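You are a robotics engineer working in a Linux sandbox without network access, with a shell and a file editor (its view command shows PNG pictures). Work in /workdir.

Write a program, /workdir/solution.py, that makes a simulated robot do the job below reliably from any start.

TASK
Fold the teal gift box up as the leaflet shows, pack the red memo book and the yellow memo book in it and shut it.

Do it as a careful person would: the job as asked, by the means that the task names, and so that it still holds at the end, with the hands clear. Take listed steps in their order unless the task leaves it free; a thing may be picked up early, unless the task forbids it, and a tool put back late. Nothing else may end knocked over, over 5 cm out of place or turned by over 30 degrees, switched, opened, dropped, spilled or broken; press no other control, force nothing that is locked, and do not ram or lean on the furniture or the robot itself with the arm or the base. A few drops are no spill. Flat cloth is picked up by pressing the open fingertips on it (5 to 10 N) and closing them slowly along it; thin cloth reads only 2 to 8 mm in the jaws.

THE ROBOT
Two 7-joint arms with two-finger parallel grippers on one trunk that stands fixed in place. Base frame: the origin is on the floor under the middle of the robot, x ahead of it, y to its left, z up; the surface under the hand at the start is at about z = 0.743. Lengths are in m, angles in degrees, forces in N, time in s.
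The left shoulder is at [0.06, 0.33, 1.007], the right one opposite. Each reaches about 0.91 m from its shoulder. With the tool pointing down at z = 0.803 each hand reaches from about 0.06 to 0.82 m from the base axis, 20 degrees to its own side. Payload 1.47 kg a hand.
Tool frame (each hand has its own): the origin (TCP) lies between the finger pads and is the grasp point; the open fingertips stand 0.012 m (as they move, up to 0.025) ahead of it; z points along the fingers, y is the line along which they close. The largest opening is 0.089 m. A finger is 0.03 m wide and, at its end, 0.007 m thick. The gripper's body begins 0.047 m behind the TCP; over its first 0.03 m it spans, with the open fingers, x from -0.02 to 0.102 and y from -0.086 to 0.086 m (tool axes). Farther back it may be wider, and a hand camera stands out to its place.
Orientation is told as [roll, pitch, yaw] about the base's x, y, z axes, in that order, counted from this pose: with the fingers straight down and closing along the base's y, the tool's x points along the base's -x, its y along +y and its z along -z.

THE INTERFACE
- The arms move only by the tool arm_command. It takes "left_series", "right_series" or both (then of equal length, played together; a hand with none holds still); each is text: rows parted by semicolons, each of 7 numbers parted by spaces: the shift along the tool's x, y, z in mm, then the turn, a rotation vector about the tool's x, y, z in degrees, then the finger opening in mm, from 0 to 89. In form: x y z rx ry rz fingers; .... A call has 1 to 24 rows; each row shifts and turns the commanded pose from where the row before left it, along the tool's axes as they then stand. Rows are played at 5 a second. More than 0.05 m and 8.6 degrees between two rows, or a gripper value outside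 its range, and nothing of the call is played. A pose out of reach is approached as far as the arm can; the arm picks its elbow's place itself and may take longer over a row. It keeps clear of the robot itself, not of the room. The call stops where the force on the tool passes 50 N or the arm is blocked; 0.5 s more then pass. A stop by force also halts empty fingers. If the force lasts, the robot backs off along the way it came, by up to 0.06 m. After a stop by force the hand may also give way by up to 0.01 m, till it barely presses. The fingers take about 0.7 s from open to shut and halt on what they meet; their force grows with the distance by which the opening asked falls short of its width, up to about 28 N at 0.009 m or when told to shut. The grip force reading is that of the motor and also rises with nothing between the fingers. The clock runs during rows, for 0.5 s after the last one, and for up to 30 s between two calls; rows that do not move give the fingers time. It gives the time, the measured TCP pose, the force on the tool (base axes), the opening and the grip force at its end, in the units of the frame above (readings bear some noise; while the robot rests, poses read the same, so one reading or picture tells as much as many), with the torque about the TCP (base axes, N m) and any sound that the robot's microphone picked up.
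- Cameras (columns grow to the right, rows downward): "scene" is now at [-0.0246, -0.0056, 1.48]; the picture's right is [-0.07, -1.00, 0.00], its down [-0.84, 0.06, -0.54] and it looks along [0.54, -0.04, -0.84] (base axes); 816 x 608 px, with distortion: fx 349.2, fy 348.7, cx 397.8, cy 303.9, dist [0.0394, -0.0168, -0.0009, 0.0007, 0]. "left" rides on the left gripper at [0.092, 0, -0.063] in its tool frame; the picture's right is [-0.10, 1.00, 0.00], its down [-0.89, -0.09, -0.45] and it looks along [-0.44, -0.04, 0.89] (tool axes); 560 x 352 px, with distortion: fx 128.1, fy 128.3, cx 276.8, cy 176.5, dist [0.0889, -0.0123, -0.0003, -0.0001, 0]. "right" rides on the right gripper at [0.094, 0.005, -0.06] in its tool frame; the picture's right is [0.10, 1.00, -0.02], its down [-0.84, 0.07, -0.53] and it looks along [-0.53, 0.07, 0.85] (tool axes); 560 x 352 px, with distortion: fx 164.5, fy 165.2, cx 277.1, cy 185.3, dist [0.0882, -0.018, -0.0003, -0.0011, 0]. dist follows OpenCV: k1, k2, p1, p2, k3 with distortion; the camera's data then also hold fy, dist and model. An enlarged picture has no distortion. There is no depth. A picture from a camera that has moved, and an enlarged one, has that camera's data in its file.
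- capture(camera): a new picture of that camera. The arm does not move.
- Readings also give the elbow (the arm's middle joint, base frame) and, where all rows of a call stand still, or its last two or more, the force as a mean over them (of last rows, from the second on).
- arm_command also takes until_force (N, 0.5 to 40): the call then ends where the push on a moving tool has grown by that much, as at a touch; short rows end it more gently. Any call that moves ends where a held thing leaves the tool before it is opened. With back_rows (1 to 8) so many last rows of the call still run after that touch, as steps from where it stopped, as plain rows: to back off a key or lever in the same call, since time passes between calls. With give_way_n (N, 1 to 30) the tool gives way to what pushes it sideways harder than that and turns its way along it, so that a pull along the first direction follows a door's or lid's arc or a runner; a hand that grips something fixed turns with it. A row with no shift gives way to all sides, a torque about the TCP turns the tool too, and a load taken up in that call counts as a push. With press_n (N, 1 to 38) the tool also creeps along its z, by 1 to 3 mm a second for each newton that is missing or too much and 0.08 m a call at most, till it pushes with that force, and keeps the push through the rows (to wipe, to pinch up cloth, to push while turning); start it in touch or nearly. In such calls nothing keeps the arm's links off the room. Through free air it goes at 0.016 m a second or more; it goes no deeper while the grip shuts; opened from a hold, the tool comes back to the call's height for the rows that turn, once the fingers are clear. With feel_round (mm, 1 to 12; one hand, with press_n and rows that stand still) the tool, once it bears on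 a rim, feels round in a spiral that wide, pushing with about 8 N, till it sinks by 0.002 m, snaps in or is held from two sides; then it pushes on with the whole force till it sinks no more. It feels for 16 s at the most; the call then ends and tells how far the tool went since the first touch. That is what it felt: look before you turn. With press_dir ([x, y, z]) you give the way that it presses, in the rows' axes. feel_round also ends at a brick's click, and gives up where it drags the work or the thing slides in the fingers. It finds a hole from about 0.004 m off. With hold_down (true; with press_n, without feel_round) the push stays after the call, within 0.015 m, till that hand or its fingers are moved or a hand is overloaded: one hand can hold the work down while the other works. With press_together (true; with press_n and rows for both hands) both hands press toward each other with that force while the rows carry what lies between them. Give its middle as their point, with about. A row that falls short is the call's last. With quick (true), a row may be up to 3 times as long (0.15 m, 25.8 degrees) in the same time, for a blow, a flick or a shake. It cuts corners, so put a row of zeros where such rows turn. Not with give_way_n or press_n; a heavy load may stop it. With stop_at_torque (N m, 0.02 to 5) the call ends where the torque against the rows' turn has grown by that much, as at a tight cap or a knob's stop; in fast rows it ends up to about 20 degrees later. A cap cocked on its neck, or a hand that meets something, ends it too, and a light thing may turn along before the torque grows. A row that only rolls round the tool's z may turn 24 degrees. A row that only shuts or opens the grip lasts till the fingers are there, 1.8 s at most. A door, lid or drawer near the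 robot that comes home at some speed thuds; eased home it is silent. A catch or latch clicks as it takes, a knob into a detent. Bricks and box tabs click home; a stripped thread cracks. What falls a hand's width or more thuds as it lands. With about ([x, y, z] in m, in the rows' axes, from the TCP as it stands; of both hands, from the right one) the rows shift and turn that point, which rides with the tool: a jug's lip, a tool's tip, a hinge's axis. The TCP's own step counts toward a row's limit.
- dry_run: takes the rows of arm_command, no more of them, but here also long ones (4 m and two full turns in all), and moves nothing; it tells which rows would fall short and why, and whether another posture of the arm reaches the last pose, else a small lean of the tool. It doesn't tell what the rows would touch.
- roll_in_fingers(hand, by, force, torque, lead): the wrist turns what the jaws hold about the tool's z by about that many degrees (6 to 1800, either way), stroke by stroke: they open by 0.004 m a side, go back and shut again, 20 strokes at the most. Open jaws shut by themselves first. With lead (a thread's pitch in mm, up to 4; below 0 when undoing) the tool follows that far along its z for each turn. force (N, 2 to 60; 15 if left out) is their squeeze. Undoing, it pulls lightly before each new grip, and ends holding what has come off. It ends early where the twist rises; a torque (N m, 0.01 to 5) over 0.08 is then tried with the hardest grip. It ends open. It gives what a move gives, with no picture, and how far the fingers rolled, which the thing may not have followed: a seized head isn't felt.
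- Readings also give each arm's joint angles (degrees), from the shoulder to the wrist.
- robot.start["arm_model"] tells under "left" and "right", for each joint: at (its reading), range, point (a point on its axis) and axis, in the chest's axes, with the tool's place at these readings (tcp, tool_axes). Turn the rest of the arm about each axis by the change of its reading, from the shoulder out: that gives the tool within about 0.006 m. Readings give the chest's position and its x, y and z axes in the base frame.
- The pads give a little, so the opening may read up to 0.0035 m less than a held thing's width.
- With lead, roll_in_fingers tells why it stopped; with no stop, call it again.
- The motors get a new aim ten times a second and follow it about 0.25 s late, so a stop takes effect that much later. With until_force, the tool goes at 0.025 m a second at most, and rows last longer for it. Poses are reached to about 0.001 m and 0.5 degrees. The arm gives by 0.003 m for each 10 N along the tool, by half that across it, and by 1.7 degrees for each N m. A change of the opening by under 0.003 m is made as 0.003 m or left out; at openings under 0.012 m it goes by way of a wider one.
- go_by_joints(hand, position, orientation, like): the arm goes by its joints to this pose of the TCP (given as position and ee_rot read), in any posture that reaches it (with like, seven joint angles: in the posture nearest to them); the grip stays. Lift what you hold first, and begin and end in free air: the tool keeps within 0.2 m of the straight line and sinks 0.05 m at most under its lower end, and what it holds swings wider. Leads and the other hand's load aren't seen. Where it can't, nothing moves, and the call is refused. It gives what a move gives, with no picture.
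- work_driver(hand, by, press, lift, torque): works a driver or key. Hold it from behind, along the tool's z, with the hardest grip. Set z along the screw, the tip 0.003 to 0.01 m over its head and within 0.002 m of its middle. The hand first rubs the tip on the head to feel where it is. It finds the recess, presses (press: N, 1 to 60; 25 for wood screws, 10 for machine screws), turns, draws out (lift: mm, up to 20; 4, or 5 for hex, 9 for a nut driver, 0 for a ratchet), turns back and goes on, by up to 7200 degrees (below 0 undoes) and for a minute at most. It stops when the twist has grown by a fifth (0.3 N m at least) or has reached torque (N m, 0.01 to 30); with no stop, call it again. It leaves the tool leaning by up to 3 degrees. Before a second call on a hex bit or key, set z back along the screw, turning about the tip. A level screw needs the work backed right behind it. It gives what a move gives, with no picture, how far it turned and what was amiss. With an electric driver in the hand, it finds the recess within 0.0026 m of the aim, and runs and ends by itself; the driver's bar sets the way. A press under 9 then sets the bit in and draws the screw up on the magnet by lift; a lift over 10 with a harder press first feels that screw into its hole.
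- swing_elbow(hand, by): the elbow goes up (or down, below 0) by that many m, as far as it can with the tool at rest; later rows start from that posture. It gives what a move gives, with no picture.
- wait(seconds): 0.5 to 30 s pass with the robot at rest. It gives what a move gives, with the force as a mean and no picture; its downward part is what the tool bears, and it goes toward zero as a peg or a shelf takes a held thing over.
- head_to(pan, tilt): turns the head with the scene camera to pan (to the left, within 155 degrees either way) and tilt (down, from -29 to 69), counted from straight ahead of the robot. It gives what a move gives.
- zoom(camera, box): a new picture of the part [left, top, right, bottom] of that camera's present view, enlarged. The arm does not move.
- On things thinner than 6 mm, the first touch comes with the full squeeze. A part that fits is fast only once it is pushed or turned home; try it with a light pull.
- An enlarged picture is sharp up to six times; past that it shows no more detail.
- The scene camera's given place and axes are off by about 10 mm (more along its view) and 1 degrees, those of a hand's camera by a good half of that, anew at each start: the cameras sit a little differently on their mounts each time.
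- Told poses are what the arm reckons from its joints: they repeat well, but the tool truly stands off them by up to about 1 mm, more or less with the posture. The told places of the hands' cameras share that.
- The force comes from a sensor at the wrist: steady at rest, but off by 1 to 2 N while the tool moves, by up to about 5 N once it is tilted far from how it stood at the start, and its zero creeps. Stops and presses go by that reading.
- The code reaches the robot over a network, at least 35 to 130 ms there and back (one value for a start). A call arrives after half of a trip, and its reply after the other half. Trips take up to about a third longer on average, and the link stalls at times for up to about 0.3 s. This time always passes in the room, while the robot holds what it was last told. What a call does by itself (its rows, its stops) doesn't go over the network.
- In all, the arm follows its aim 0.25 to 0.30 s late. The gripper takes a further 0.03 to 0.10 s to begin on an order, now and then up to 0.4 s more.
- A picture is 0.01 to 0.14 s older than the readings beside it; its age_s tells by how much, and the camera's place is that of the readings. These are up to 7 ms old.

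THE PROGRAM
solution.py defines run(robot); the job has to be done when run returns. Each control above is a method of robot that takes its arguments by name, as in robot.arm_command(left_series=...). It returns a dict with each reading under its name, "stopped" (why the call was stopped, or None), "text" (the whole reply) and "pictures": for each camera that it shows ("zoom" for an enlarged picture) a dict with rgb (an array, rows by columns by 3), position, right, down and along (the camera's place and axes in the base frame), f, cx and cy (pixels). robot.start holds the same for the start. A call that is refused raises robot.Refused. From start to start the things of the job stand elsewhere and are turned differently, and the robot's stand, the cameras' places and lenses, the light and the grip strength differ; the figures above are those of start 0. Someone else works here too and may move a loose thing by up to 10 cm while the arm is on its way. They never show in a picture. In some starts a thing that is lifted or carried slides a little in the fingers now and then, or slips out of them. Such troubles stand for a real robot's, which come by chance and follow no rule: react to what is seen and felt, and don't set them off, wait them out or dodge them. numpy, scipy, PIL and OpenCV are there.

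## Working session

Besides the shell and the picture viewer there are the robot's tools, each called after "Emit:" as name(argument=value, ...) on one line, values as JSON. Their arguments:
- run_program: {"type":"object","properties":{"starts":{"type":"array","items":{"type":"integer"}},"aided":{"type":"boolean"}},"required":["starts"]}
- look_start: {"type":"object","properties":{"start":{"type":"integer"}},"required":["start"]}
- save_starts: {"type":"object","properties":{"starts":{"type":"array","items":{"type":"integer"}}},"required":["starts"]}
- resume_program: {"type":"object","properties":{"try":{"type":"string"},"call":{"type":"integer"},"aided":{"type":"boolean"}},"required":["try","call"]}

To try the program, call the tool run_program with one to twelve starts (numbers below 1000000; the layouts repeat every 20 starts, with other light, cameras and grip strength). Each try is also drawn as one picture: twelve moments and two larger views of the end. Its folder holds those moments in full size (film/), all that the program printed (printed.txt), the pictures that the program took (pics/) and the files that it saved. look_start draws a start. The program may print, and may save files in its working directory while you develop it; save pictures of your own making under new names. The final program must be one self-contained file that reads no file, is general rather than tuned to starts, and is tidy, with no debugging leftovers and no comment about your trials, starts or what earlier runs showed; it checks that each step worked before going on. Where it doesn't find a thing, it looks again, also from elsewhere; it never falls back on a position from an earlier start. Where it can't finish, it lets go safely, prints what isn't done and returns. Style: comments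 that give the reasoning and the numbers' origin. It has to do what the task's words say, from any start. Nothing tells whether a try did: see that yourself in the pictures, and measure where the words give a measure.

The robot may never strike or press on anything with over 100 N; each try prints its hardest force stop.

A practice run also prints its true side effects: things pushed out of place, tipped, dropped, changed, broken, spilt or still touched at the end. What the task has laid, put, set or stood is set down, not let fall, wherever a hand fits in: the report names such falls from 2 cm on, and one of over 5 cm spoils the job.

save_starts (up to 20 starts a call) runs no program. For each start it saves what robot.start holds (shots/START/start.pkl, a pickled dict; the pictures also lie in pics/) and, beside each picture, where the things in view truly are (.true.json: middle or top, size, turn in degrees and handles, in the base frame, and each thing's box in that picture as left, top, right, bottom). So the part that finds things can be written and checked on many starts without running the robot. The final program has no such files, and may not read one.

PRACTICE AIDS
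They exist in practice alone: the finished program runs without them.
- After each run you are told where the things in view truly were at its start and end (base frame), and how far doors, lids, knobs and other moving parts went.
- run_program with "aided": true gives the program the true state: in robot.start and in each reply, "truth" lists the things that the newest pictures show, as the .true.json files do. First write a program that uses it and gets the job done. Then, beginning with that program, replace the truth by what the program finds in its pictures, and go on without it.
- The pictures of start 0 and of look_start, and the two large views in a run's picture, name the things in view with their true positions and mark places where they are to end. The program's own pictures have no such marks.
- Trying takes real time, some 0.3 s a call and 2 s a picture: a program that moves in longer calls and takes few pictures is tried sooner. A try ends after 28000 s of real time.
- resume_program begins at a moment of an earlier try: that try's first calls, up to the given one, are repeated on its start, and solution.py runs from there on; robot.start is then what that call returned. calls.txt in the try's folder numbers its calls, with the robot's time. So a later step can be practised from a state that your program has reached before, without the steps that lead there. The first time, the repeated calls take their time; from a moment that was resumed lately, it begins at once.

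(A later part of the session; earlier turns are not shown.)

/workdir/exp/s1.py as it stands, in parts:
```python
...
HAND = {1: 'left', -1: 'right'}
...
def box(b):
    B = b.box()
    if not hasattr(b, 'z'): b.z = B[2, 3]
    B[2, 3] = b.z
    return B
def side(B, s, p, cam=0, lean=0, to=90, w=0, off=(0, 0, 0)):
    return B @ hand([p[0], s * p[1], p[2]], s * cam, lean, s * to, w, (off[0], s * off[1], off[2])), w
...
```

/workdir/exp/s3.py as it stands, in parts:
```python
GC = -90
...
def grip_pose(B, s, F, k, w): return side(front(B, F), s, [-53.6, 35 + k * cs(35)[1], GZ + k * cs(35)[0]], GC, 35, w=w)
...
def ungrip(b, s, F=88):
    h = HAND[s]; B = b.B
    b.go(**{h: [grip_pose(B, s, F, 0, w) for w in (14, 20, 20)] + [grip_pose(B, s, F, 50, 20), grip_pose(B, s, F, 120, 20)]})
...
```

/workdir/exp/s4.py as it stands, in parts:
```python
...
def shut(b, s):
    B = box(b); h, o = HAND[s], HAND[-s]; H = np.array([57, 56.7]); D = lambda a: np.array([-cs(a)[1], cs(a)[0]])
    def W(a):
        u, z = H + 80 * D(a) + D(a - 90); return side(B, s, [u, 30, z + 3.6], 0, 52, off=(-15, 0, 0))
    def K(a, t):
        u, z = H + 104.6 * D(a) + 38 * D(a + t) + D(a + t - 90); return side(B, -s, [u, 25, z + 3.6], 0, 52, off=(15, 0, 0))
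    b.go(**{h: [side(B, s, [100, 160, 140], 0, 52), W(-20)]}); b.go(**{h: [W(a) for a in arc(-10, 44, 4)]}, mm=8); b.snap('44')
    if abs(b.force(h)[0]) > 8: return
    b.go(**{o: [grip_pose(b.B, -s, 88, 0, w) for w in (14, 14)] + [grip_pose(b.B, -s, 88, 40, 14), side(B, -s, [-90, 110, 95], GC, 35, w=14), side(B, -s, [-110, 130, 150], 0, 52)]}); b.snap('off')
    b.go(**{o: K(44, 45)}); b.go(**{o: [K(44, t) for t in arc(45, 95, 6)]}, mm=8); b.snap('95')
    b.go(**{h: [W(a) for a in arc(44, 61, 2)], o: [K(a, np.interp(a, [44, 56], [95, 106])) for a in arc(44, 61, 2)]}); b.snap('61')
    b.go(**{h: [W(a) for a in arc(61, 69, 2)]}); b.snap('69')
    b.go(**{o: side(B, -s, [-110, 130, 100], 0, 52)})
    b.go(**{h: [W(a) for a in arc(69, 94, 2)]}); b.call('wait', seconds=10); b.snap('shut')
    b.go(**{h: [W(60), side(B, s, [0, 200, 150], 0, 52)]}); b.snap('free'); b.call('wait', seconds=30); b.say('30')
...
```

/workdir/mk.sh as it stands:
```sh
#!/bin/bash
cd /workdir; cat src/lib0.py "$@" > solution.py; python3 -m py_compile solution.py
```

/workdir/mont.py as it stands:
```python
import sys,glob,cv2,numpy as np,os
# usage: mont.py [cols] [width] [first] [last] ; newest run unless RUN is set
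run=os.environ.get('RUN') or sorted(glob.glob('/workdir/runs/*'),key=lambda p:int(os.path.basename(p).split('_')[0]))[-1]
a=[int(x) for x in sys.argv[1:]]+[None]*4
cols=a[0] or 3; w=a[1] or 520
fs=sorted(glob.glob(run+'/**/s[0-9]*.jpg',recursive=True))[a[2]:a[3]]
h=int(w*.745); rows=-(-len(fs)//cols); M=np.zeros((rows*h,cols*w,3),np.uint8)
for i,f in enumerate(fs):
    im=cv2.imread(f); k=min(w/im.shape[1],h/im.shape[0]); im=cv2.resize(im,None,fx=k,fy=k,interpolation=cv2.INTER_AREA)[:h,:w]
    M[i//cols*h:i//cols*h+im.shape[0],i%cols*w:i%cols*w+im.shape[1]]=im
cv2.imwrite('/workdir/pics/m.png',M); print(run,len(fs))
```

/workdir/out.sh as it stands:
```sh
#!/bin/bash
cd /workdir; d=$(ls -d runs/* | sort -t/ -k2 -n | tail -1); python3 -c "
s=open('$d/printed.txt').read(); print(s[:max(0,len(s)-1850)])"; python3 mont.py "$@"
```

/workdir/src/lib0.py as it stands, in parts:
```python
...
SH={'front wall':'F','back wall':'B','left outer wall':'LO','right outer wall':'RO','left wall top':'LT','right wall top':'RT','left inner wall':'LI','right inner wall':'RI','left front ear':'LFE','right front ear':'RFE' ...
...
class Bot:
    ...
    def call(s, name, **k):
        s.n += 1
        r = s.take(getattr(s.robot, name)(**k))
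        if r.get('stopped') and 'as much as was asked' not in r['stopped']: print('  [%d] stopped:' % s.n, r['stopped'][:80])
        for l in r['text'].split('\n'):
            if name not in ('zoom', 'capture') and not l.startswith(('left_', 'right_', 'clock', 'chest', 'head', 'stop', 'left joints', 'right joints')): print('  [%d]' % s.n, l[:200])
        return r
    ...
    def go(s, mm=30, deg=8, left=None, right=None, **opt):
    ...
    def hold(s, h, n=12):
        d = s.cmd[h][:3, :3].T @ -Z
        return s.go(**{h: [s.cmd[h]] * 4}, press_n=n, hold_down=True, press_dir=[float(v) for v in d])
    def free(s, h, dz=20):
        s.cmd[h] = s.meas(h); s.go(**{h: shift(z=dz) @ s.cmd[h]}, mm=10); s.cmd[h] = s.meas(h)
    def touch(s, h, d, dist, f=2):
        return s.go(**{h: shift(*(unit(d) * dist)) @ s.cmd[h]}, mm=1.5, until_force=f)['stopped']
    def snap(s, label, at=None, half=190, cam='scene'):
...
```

Emit:
resume_program(try="059_start12", call=183, aided=true)

```text
start 12: the program ran to its end; ended at 503 s after 28 calls; force stops 0; side effects: gift box front is still touched; gift box lid is still touched; gift box right dust is still touched; memo red does not stay where it was left; gift box does not stay where it was left; memo yellow does not stay where it was left; picture: runs/064_start12/film.png
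truly, at the start (base frame, m): teal gift box middle [0.437, 0.099, 0.736], turned -86.0 degrees; red memo book middle [0.435, -0.299, 0.753], turned -137.0 degrees; teal gift box inside top [0.441, 0.099, 0.737], turned -86.0 degrees; yellow memo book middle [0.467, -0.211, 0.753], turned -166.0 degrees; stock board middle [0.452, -0.254, 0.74], turned -19.0 degrees; teal gift box left outer wall middle [0.428, 0.208, 0.736], turned to -0.0 degrees (shut 90.0, open 0.0); teal gift box left wall top middle [0.426, 0.239, 0.736], turned to 0.0 degrees (shut 90.0, open 0.0); teal gift box left back ear middle [0.509, 0.206, 0.736], turned to 0.0 degrees (shut 90.0, open 0.0); teal gift box left front ear middle [0.349, 0.194, 0.736], turned to -0.0 degrees (shut 90.0, open 0.0); teal gift box back wall middle [0.518, 0.105, 0.736], turned to -0.0 degrees (shut 90.0, open 0.0); teal gift box front wall middle [0.355, 0.093, 0.736], turned to 0.0 degrees (shut 90.0, open 0.0); teal gift box left inner wall middle [0.424, 0.269, 0.736], turned to 0.0 degrees (shut 90.0, open 0.0); teal gift box left lid wing middle [0.594, 0.204, 0.736], turned to 0.0 degrees (shut 90.0, open 0.0); teal gift box right outer wall middle [0.445, -0.01, 0.736], turned to -0.0 degrees (shut 90.0, open 0.0); teal gift box lid middle [0.599, 0.111, 0.736], turned to -0.0 degrees (shut 90.0, open 0.0); teal gift box right back ear middle [0.524, 0.003, 0.736], turned to 0.0 degrees (shut 90.0, open 0.0)
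truly, at the end (base frame, m): teal gift box middle [0.434, 0.107, 0.738], turned -80.0 degrees; red memo book middle [0.441, 0.108, 0.763], turned -80.0 degrees; teal gift box inside top [0.438, 0.108, 0.739], turned -80.0 degrees; yellow memo book middle [0.44, 0.108, 0.747], turned -81.0 degrees; teal gift box right front ear middle [0.416, 0.024, 0.765], turned to 89.5 degrees (shut 90.0, open 0.0); teal gift box left lid wing middle [0.441, 0.179, 0.844], turned to 99.0 degrees (shut 90.0, open 0.0); teal gift box lid middle [0.474, 0.114, 0.847], turned to 9.1 degrees (shut 90.0, open 0.0); teal gift box front wall middle [0.38, 0.098, 0.764], turned to 87.3 degrees (shut 90.0, open 0.0); teal gift box right wall top middle [0.446, 0.029, 0.795], turned to 87.7 degrees (shut 90.0, open 0.0); teal gift box tuck flap middle [0.439, 0.108, 0.904], turned to 65.4 degrees (shut 90.0, open 0.0); teal gift box right inner wall middle [0.447, 0.032, 0.767], turned to 91.5 degrees (shut 90.0, open 0.0); teal gift box right outer wall middle [0.448, 0.027, 0.766], turned to 89.5 degrees (shut 90.0, open 0.0); teal gift box right lid wing middle [0.466, 0.037, 0.844], turned to 84.8 degrees (shut 90.0, open 0.0); teal gift box right back ear middle [0.476, 0.035, 0.765], turned to 89.5 degrees (shut 90.0, open 0.0); teal gift box left wall top middle [0.419, 0.185, 0.795], turned to 85.4 degrees (shut 90.0, open 0.0); teal gift box back wall middle [0.486, 0.116, 0.768], turned to 91.4 degrees (shut 90.0, open 0.0)
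truly, parts that move: teal gift box left outer wall turns from 90 (shut) to 0 (open) degrees: -0 at the start, -0 to 89.5 on the way, 89.5 at the end; teal gift box left wall top turns from 90 (shut) to 0 (open) degrees: 0 at the start, 0 to 85.4 on the way, 85.4 at the end; teal gift box left back ear turns from 90 (shut) to 0 (open) degrees: 0 at the start, 0 to 89.4 on the way, 89.4 at the end; teal gift box left front ear turns from 90 (shut) to 0 (open) degrees: -0 at the start, -0 to 89.5 on the way, 89.4 at the end; teal gift box back wall turns from 90 (shut) to 0 (open) degrees: -0 at the start, -0 to 91.4 on the way, 91.4 at the end; teal gift box front wall turns from 90 (shut) to 0 (open) degrees: 0 at the start, 0 to 87.8 on the way, 87.3 at the end; teal gift box left inner wall turns from 90 (shut) to 0 (open) degrees: 0 at the start, 0 to 94.2 on the way, 93.9 at the end; teal gift box left lid wing turns from 90 (shut) to 0 (open) degrees: 0 at the start, -2.4 to 166.6 on the way, 99 at the end
0.0019
[191] tuck | B=84 LID=2 TK=114 | 448 102 736 -87.0 0 L 0 3 1 R -0 0 2
[137.1, -64.9, -99.0, 124.3, -32.4, 24.4, 44.1]
[193] rest | F=88 B=84 LID=2 TK=67 | 448 101 736 -87.0 0 L 0 2 1 R 0 0 0
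[197] wing | B=84 LID=2 LW=-2 RW=153 TK=66 | 454 103 736 -84.0 0 L 5 6 1 R -4 -4 2
[199] rest | B=85 RW=91 TK=66 | 449 102 736 -87.0 0 L 1 2 1 R -0 0 0
grip 0.0019 [ 0.4 -0.2  0.5]
[206] wing | F=87 LID=-9 LW=167 TK=66 | 449 101 736 -87.0 0 L -1 3 1 R 1 -1 1
[208] rest | F=88 B=84 LW=99 RW=91 | 449 102 736 -87.0 0 L 1 2 1 R 0 -0 0
  [210] left off by 21.4 mm 2.4 deg [19.8  9.8 15.5]
[211] 44 | F=87 B=91 LID=9 LW=99 RW=85 TK=65 | 434 107 738 -80.0 2 L 20 10 16 R -15 -9 6
```

```bash
cd /workdir && ./out.sh 4 380
```

```text
/workdir/runs/064_start12 5
```

View /workdir/pics/m.png

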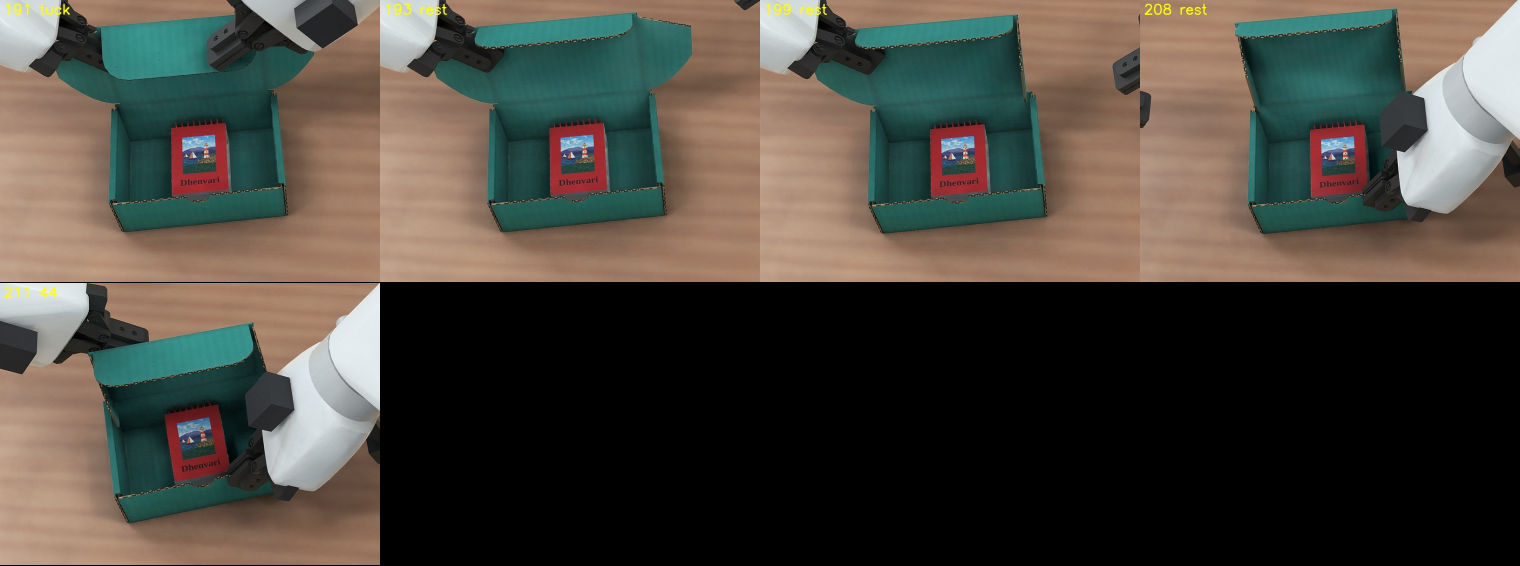

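```bash
cd /workdir && python3 - <<'E'
s=open('exp/s4.py').read()
s=s.replace("""    b.go(**{o: [grip_pose(b.B, -s, 88, 0, w) for w in (14, 14)] + [grip_pose(b.B, -s, 88, 40, 14), side(B, -s, [-90, 110, 95], GC, 35, w=14), side(B, -s, [-110, 130, 150], 0, 52)]}); b.snap('off')""",
"""    b.free(o, 8); b.go(**{o: [side(B, -s, [-120, 45, 70], 0, 52), side(B, -s, [-120, 30, 150], 0, 52)]}); b.snap('off')""")
s+='''
def rim(b, s):
    B = box(b); h = HAND[s]; H = lambda z, v=45: side(B, s, [-60, v, z], 0, 52)
    b.go(**{h: [H(100, 160), H(80), H(68)]}); b.touch(h, -Z, 15); b.hold(h, 20)
'''
open('exp/s4.py','w').write(s)
E
cat > exp/r.py <<'E'
N0 = 208
GZ = 45; GC = 90
def main(b):
    b.call('capture', camera='scene'); b.B = B = box(b)
    for k in list(SH):
        if SH[k] not in ('F', 'B', 'LID', 'LW', 'RW', 'TK'): del SH[k]
    ungrip(b, -1); b.go(right=[side(B, -1, [-60, 200, 150], 90, 35), side(B, -1, [-60, 200, 150], 0, 52)]); rim(b, -1); b.snap('rim'); shut(b, 1)
E
./mk.sh exp/s1.py exp/s2.py exp/s3.py exp/s4.py exp/r.py
```

```text
(no output)
```

Emit:
resume_program(try="064_start12", call=208, aided=true)

```text
start 12: the program ran to its end; ended at 576 s after 28 calls; force stops 0; side effects: none; picture: runs/065_start12/film.png
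truly, at the start (base frame, m): teal gift box middle [0.437, 0.099, 0.736], turned -86.0 degrees; red memo book middle [0.435, -0.299, 0.753], turned -137.0 degrees; teal gift box inside top [0.441, 0.099, 0.737], turned -86.0 degrees; yellow memo book middle [0.467, -0.211, 0.753], turned -166.0 degrees; stock board middle [0.452, -0.254, 0.74], turned -19.0 degrees; teal gift box left outer wall middle [0.428, 0.208, 0.736], turned to -0.0 degrees (shut 90.0, open 0.0); teal gift box left wall top middle [0.426, 0.239, 0.736], turned to 0.0 degrees (shut 90.0, open 0.0); teal gift box left back ear middle [0.509, 0.206, 0.736], turned to 0.0 degrees (shut 90.0, open 0.0); teal gift box left front ear middle [0.349, 0.194, 0.736], turned to -0.0 degrees (shut 90.0, open 0.0); teal gift box back wall middle [0.518, 0.105, 0.736], turned to -0.0 degrees (shut 90.0, open 0.0); teal gift box front wall middle [0.355, 0.093, 0.736], turned to 0.0 degrees (shut 90.0, open 0.0); teal gift box left inner wall middle [0.424, 0.269, 0.736], turned to 0.0 degrees (shut 90.0, open 0.0); teal gift box left lid wing middle [0.594, 0.204, 0.736], turned to 0.0 degrees (shut 90.0, open 0.0); teal gift box right outer wall middle [0.445, -0.01, 0.736], turned to -0.0 degrees (shut 90.0, open 0.0); teal gift box lid middle [0.599, 0.111, 0.736], turned to -0.0 degrees (shut 90.0, open 0.0); teal gift box right back ear middle [0.524, 0.003, 0.736], turned to 0.0 degrees (shut 90.0, open 0.0)
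truly, at the end (base frame, m): teal gift box middle [0.45, 0.106, 0.736], turned -76.0 degrees; red memo book middle [0.457, 0.108, 0.761], turned -76.0 degrees; teal gift box inside top [0.454, 0.107, 0.737], turned -76.0 degrees; yellow memo book middle [0.455, 0.107, 0.745], turned -77.0 degrees; teal gift box right front ear middle [0.436, 0.022, 0.765], turned to 89.4 degrees (shut 90.0, open 0.0); teal gift box right wall top middle [0.469, 0.029, 0.793], turned to 87.7 degrees (shut 90.0, open 0.0); teal gift box right outer wall middle [0.469, 0.027, 0.765], turned to 89.5 degrees (shut 90.0, open 0.0); teal gift box right inner wall middle [0.468, 0.032, 0.765], turned to 91.5 degrees (shut 90.0, open 0.0); teal gift box right lid wing middle [0.469, 0.036, 0.77], turned to 90.8 degrees (shut 90.0, open 0.0); teal gift box front wall middle [0.395, 0.093, 0.764], turned to 83.7 degrees (shut 90.0, open 0.0); teal gift box left wall top middle [0.431, 0.182, 0.793], turned to 85.5 degrees (shut 90.0, open 0.0); teal gift box tuck flap middle [0.401, 0.094, 0.764], turned to 85.5 degrees (shut 90.0, open 0.0); teal gift box left outer wall middle [0.431, 0.185, 0.765], turned to 89.5 degrees (shut 90.0, open 0.0); teal gift box left inner wall middle [0.432, 0.18, 0.766], turned to 93.8 degrees (shut 90.0, open 0.0); teal gift box right back ear middle [0.499, 0.037, 0.764], turned to 89.5 degrees (shut 90.0, open 0.0); teal gift box left lid wing middle [0.436, 0.174, 0.77], turned to 98.9 degrees (shut 90.0, open 0.0)
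truly, parts that move: teal gift box left outer wall turns from 90 (shut) to 0 (open) degrees: -0 at the start, -0 to 89.5 on the way, 89.5 at the end; teal gift box left wall top turns from 90 (shut) to 0 (open) degrees: 0 at the start, 0 to 85.5 on the way, 85.5 at the end; teal gift box left back ear turns from 90 (shut) to 0 (open) degrees: 0 at the start, 0 to 89.5 on the way, 89.5 at the end; teal gift box left front ear turns from 90 (shut) to 0 (open) degrees: -0 at the start, -0 to 89.5 on the way, 89.4 at the end; teal gift box back wall turns from 90 (shut) to 0 (open) degrees: -0 at the start, -0 to 91.4 on the way, 88 at the end; teal gift box front wall turns from 90 (shut) to 0 (open) degrees: 0 at the start, 0 to 89.6 on the way, 83.7 at the end; teal gift box left inner wall turns from 90 (shut) to 0 (open) degrees: 0 at the start, 0 to 94.2 on the way, 93.8 at the end; teal gift box left lid wing turns from 90 (shut) to 0 (open) degrees: 0 at the start, -2.4 to 166.6 on the way, 98.9 at the end
[216] rim | F=90 B=84 LW=99 RW=91 | 449 102 736 -87.0 0 L 0 2 1 R -1 -5 21
[219] 44 | F=89 LID=40 LW=99 RW=91 TK=65 | 449 102 736 -87.0 0 L 2 2 2 R -1 -4 19
[222] off | F=84 B=91 LID=37 LW=99 RW=91 TK=65 | 445 102 736 -85.0 0 L 1 3 1 R -0 -0 0
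[225] 95 | F=84 LID=38 LW=99 RW=91 TK=109 | 444 102 736 -85.0 0 L 0 2 1 R -1 0 1
[227] 61 | F=84 LID=56 LW=99 RW=91 TK=114 | 446 103 736 -84.0 0 L 2 2 2 R -1 -0 0
[229] 69 | F=84 LID=65 LW=99 RW=91 TK=101 | 450 106 736 -77.0 0 L 2 2 2 R -1 -0 0
[233] shut | F=84 B=88 LID=94 LW=99 RW=91 TK=85 | 450 106 736 -76.0 0 L -0 5 17 R -0 0 0
[235] free | F=84 RW=91 TK=86 | 450 106 736 -76.0 0 L 0 2 1 R -0 0 0
[236] 30 | F=84 RW=91 TK=86 | 450 106 736 -76.0 0 L 1 2 1 R -0 0 0
```

```bash
cd /workdir && ./out.sh 4 380
```

```text
/workdir/runs/065_start12 8
```

View /workdir/pics/m.png

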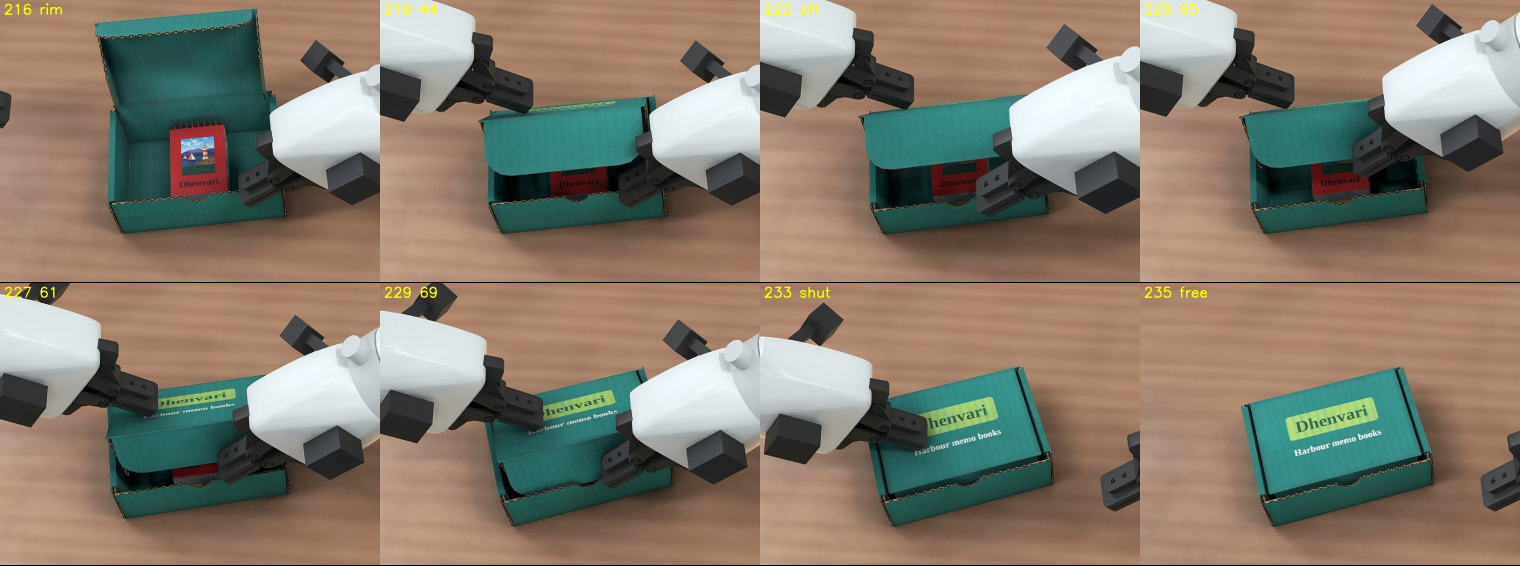

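```bash
cd /workdir && ls && cat src/lib0.py
```

```text
__pycache__
arm.py
exp
geo0.py
mk.sh
mont.py
out.sh
pics
rect0.py
runs
shots
solution.py
src
start0
top.py
import json, time, re
class Halt(Exception): pass
import numpy as np, cv2
from scipy.spatial.transform import Rotation as Rot
DOWN = np.diag([-1.0, 1.0, -1.0])
def unit(v):
    v = np.asarray(v, float); return v / np.linalg.norm(v)
def rot(axis, deg): return Rot.from_rotvec(unit(axis) * np.radians(deg)).as_matrix()
def pose(R=np.eye(3), p=(0, 0, 0)):
    T = np.eye(4); T[:3, :3] = R; T[:3, 3] = p; return T
def shift(x=0, y=0, z=0): return pose(p=(x, y, z))
def about(point, axis, deg):
    R = rot(axis, deg); point = np.asarray(point, float); return pose(R, point - R @ point)
inv = np.linalg.inv
X, Y, Z = np.eye(3)
def tip_ahead(w):
    y = 35.465 - (88.9 - w) / 2
    return 12 + np.sqrt(55 ** 2 - y * y) - 42.04
def tool(tip, z, x, w=0, off=(0,0,0)):
    """TCP pose with the fingertip point (plus off, tool axes) at tip."""
    z = unit(z); y = unit(np.cross(z, x)); x = np.cross(y, z)
    R = np.stack([x, y, z], 1)
    return pose(R, np.asarray(tip, float) - R @ (np.array([0, 0, tip_ahead(w)]) + off))
def interp(A, B, t):
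    r = Rot.from_matrix(A[:3, :3].T @ B[:3, :3]).as_rotvec()
    return pose(A[:3, :3] @ Rot.from_rotvec(r * t).as_matrix(), A[:3, 3] * (1 - t) + B[:3, 3] * t)
def swing(R, h):
    z = R[:, 2]; ax = np.cross(-Z, z); n = np.linalg.norm(ax)
    tv = ax / n * np.arctan2(n, -z[2]) if n > 1e-9 else np.zeros(3)
    x = Rot.from_rotvec(-tv).apply(R[:, 0]); lo = -200 if h == 'left' else -160
    return np.r_[np.degrees(tv[:2]), (np.degrees(np.arctan2(x[1], x[0])) - lo) % 360 + lo]
def unswing(a):
    return Rot.from_rotvec([a[0], a[1], 0], degrees=True).as_matrix() @ rot(Z, a[2] + 180) @ DOWN
def hand(tip, cam=0, lean=0, to=0, w=0, off=(0, 0, 0)):
    """cam: azimuth of the camera side; the body leans by lean degrees toward azimuth to."""
    R = rot(rot(Z, to) @ Y, lean) @ rot(Z, cam + 180) @ DOWN
    return pose(R, np.asarray(tip, float) - R @ (np.array([0, 0, tip_ahead(w)]) + off))
def gap(A, B):
    return np.linalg.norm(A[:3, 3] - B[:3, 3]), np.degrees(Rot.from_matrix(A[:3, :3].T @ B[:3, :3]).magnitude())
SH={'front wall':'F','back wall':'B','left outer wall':'LO','right outer wall':'RO','left wall top':'LT','right wall top':'RT','left inner wall':'LI','right inner wall':'RI','left front ear':'LFE','right front ear':'RFE','left back ear':'LBE','right back ear':'RBE','lid':'LID','left lid wing':'LW','right lid wing':'RW','tuck flap':'TK'}
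N0 = 0
def cs(a): return np.cos(np.radians(a)), np.sin(np.radians(a))
class Bot:
    def __init__(s, robot):
        s.robot = robot; s.r = robot.start; s.truth = {}; s.n = 0
        s.take(robot.start)
        s.cmd = {h: s.meas(h) for h in ('left', 'right')}
        s.w = {h: min(89, s.r[h + '_gripper_width'] * 1000) for h in s.cmd}
        for h in s.w:
            if s.w[h] < 4: s.w[h] = 0
        s.n = N0
    def take(s, r):
        if 'left_position' in r: s.r = r
        s.fresh = set()
        for t in r.get('truth') or []:
            s.truth[t['name']] = t; s.fresh.add(t['name'])
        return r
    def call(s, name, **k):
        s.n += 1
        r = s.take(getattr(s.robot, name)(**k))
        if r.get('stopped') and 'as much as was asked' not in r['stopped']: print('  [%d] stopped:' % s.n, r['stopped'][:80])
        for l in r['text'].split('\n'):
            if name not in ('zoom', 'capture') and not l.startswith(('left_', 'right_', 'clock', 'chest', 'head', 'stop', 'left joints', 'right joints')): print('  [%d]' % s.n, l[:200])
        return r
    def meas(s, h):
        return pose(Rot.from_euler('xyz', s.r[h + '_ee_rot'], degrees=True).as_matrix() @ DOWN, np.array(s.r[h + '_position']) * 1000)
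    def force(s, h): return np.array(s.r[h + '_wrist_force'])
    def box(s):
        b = s.truth['teal gift box']
        return pose(rot(Z, b['yaw'] + 90), np.array(b['centre']) * 1000 - [0, 0, 1])
    def steps(s, h, way, mm, deg):
        out = []; A, wa = s.cmd[h], s.w[h]
        for item in way:
            B, wb = item if isinstance(item, tuple) else (item, wa)
            sa, sb = swing(A[:3, :3], h), swing(B[:3, :3], h)
            d = gap(A, B)[0]; n = max(1, int(np.ceil(max(d / mm, np.linalg.norm(sb - sa) / deg) - 1e-6)))
            while True:
                seg = [(pose(unswing(sa + (sb - sa) * t), A[:3, 3] * (1 - t) + B[:3, 3] * t), wa + (wb - wa) * t) for t in np.arange(n + 1) / n]
                if max(gap(p[0], q[0])[1] for p, q in zip(seg, seg[1:])) < 8.5: break
                n += 1
            out += seg[1:]
            A, wa = B, wb
        return out
    def go(s, mm=30, deg=8, left=None, right=None, **opt):
        ways = {h: s.steps(h, w if isinstance(w, list) else [w], mm, deg) for h, w in (('left', left), ('right', right)) if w is not None}
        n = max(map(len, ways.values()))
        for w in ways.values(): w += [w[-1]] * (n - len(w))
        i = 0
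        while i < n:
            k = {}
            for h, w in ways.items():
                rows = []; A = s.cmd[h]
                for B, wb in w[i:i + 24]:
                    D = inv(A) @ B
                    rv = Rot.from_matrix(D[:3, :3]).as_rotvec(degrees=True)
                    if np.linalg.norm(rv) > 8.55 or np.linalg.norm(D[:3,3]) > 49.5:
                        f = min(8.55 / (np.linalg.norm(rv)+1e-9), 49.5 / (np.linalg.norm(D[:3,3])+1e-9)); D = interp(np.eye(4), D, f); rv = rv * f
                    rv = rv.round(1); D = pose(Rot.from_rotvec(rv, degrees=True).as_matrix(), D[:3, 3].round(1))
                    rows.append(' '.join('%.1f' % v for v in (*D[:3, 3], *rv, wb))); A = A @ D
                s.cmd[h], s.w[h] = A, wb
                k[h + '_series'] = '; '.join(rows)
            r = s.call('arm_command', **k, **opt)
            if 'out of reach' in r['text']: s.fail('reach %s' % [s.r[h + '_joint angles'] for h in ways])
            if r['stopped'] or 'press_n' in opt:
                for h in ways: s.cmd[h] = s.meas(h)
            if r['stopped']:
                if 'as much as was asked' in r['stopped']: break
                if 'held thing' not in r['stopped']: s.fail(r['stopped'])
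                m = re.search(r'row (\d+)', r['stopped']); i = min(n - 1, i + max(0, int(m.group(1)) - 1)) if m else min(n - 1, i + 23); continue
            for h in ways:
                d, a = gap(s.cmd[h], s.meas(h))
                if d > 12 or a > 3: print('  [%d] %s off by %.1f mm %.1f deg' % (s.n, h, d, a), s.force(h))
            i += 24
        return r
    def fail(s, why):
        s.snap('FAIL', half=300); raise Halt(why)
    from_meas = False
    def tip(s, h, B=np.eye(4), off=(0, 0, 0)):
        return (inv(B) @ s.meas(h) @ np.r_[np.array([0, 0, tip_ahead(s.r[h + '_gripper_width'] * 1000)]) + off, 1])[:3].round(1)
    def hold(s, h, n=12):
        d = s.cmd[h][:3, :3].T @ -Z
        return s.go(**{h: [s.cmd[h]] * 4}, press_n=n, hold_down=True, press_dir=[float(v) for v in d])
    def free(s, h, dz=20):
        s.cmd[h] = s.meas(h); s.go(**{h: shift(z=dz) @ s.cmd[h]}, mm=10); s.cmd[h] = s.meas(h)
    def touch(s, h, d, dist, f=2):
        return s.go(**{h: shift(*(unit(d) * dist)) @ s.cmd[h]}, mm=1.5, until_force=f)['stopped']
    def snap(s, label, at=None, half=190, cam='scene'):
        c = s.robot.start['pictures'].get('scene') if cam == 'scene' and not hasattr(s, 'sc') else getattr(s, 'sc', None)
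        if c is None or cam != 'scene':
            c = s.call('capture', camera=cam)['pictures'][cam]
        if cam == 'scene': s.sc = c
        at = s.box()[:3, 3] + [30, 0, 30] if at is None else np.asarray(at)[:3]
        P = at / 1000 - c['position']; z = P @ c['along']
        u, v = P @ c['right'] / z * c['f'] + c['cx'], P @ c['down'] / z * c['f'] + c['cy']; a = half / 1000 / z * c['f']
        H, W = c['rgb'].shape[:2]
        r = s.call('zoom', camera=cam, box=[int(max(0, u - a)), int(max(0, v - a * .75)), int(min(W, u + a)), int(min(H, v + a * .75))])
        im = r['pictures']['zoom']['rgb'][:, :, ::-1].copy()
        cv2.putText(im, '%d %s' % (s.n, label), (8, 30), 0, 1, (0, 255, 255), 2)
        cv2.imwrite('s%03d.jpg' % s.n, im)
        s.say(label)
    def say(s, label=''):
        b = s.truth.get('teal gift box', {})
        print('[%d] %s |' % (s.n, label), ' '.join('%s=%.0f' % (v, s.truth['teal gift box ' + k]['now']) for k, v in SH.items() if 'teal gift box ' + k in s.fresh and abs(s.truth['teal gift box ' + k]['now']) > 1.4), '|', *[round(v*1000) for v in b.get('centre',[])], b.get('yaw'), b.get('tilt'), 'L %.0f %.0f %.0f' % tuple(s.force('left')), 'R %.0f %.0f %.0f' % tuple(s.force('right')))

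def run(robot):
    b = Bot(robot)
    try: main(b)
    except Halt as e: print('HALT', e)
```

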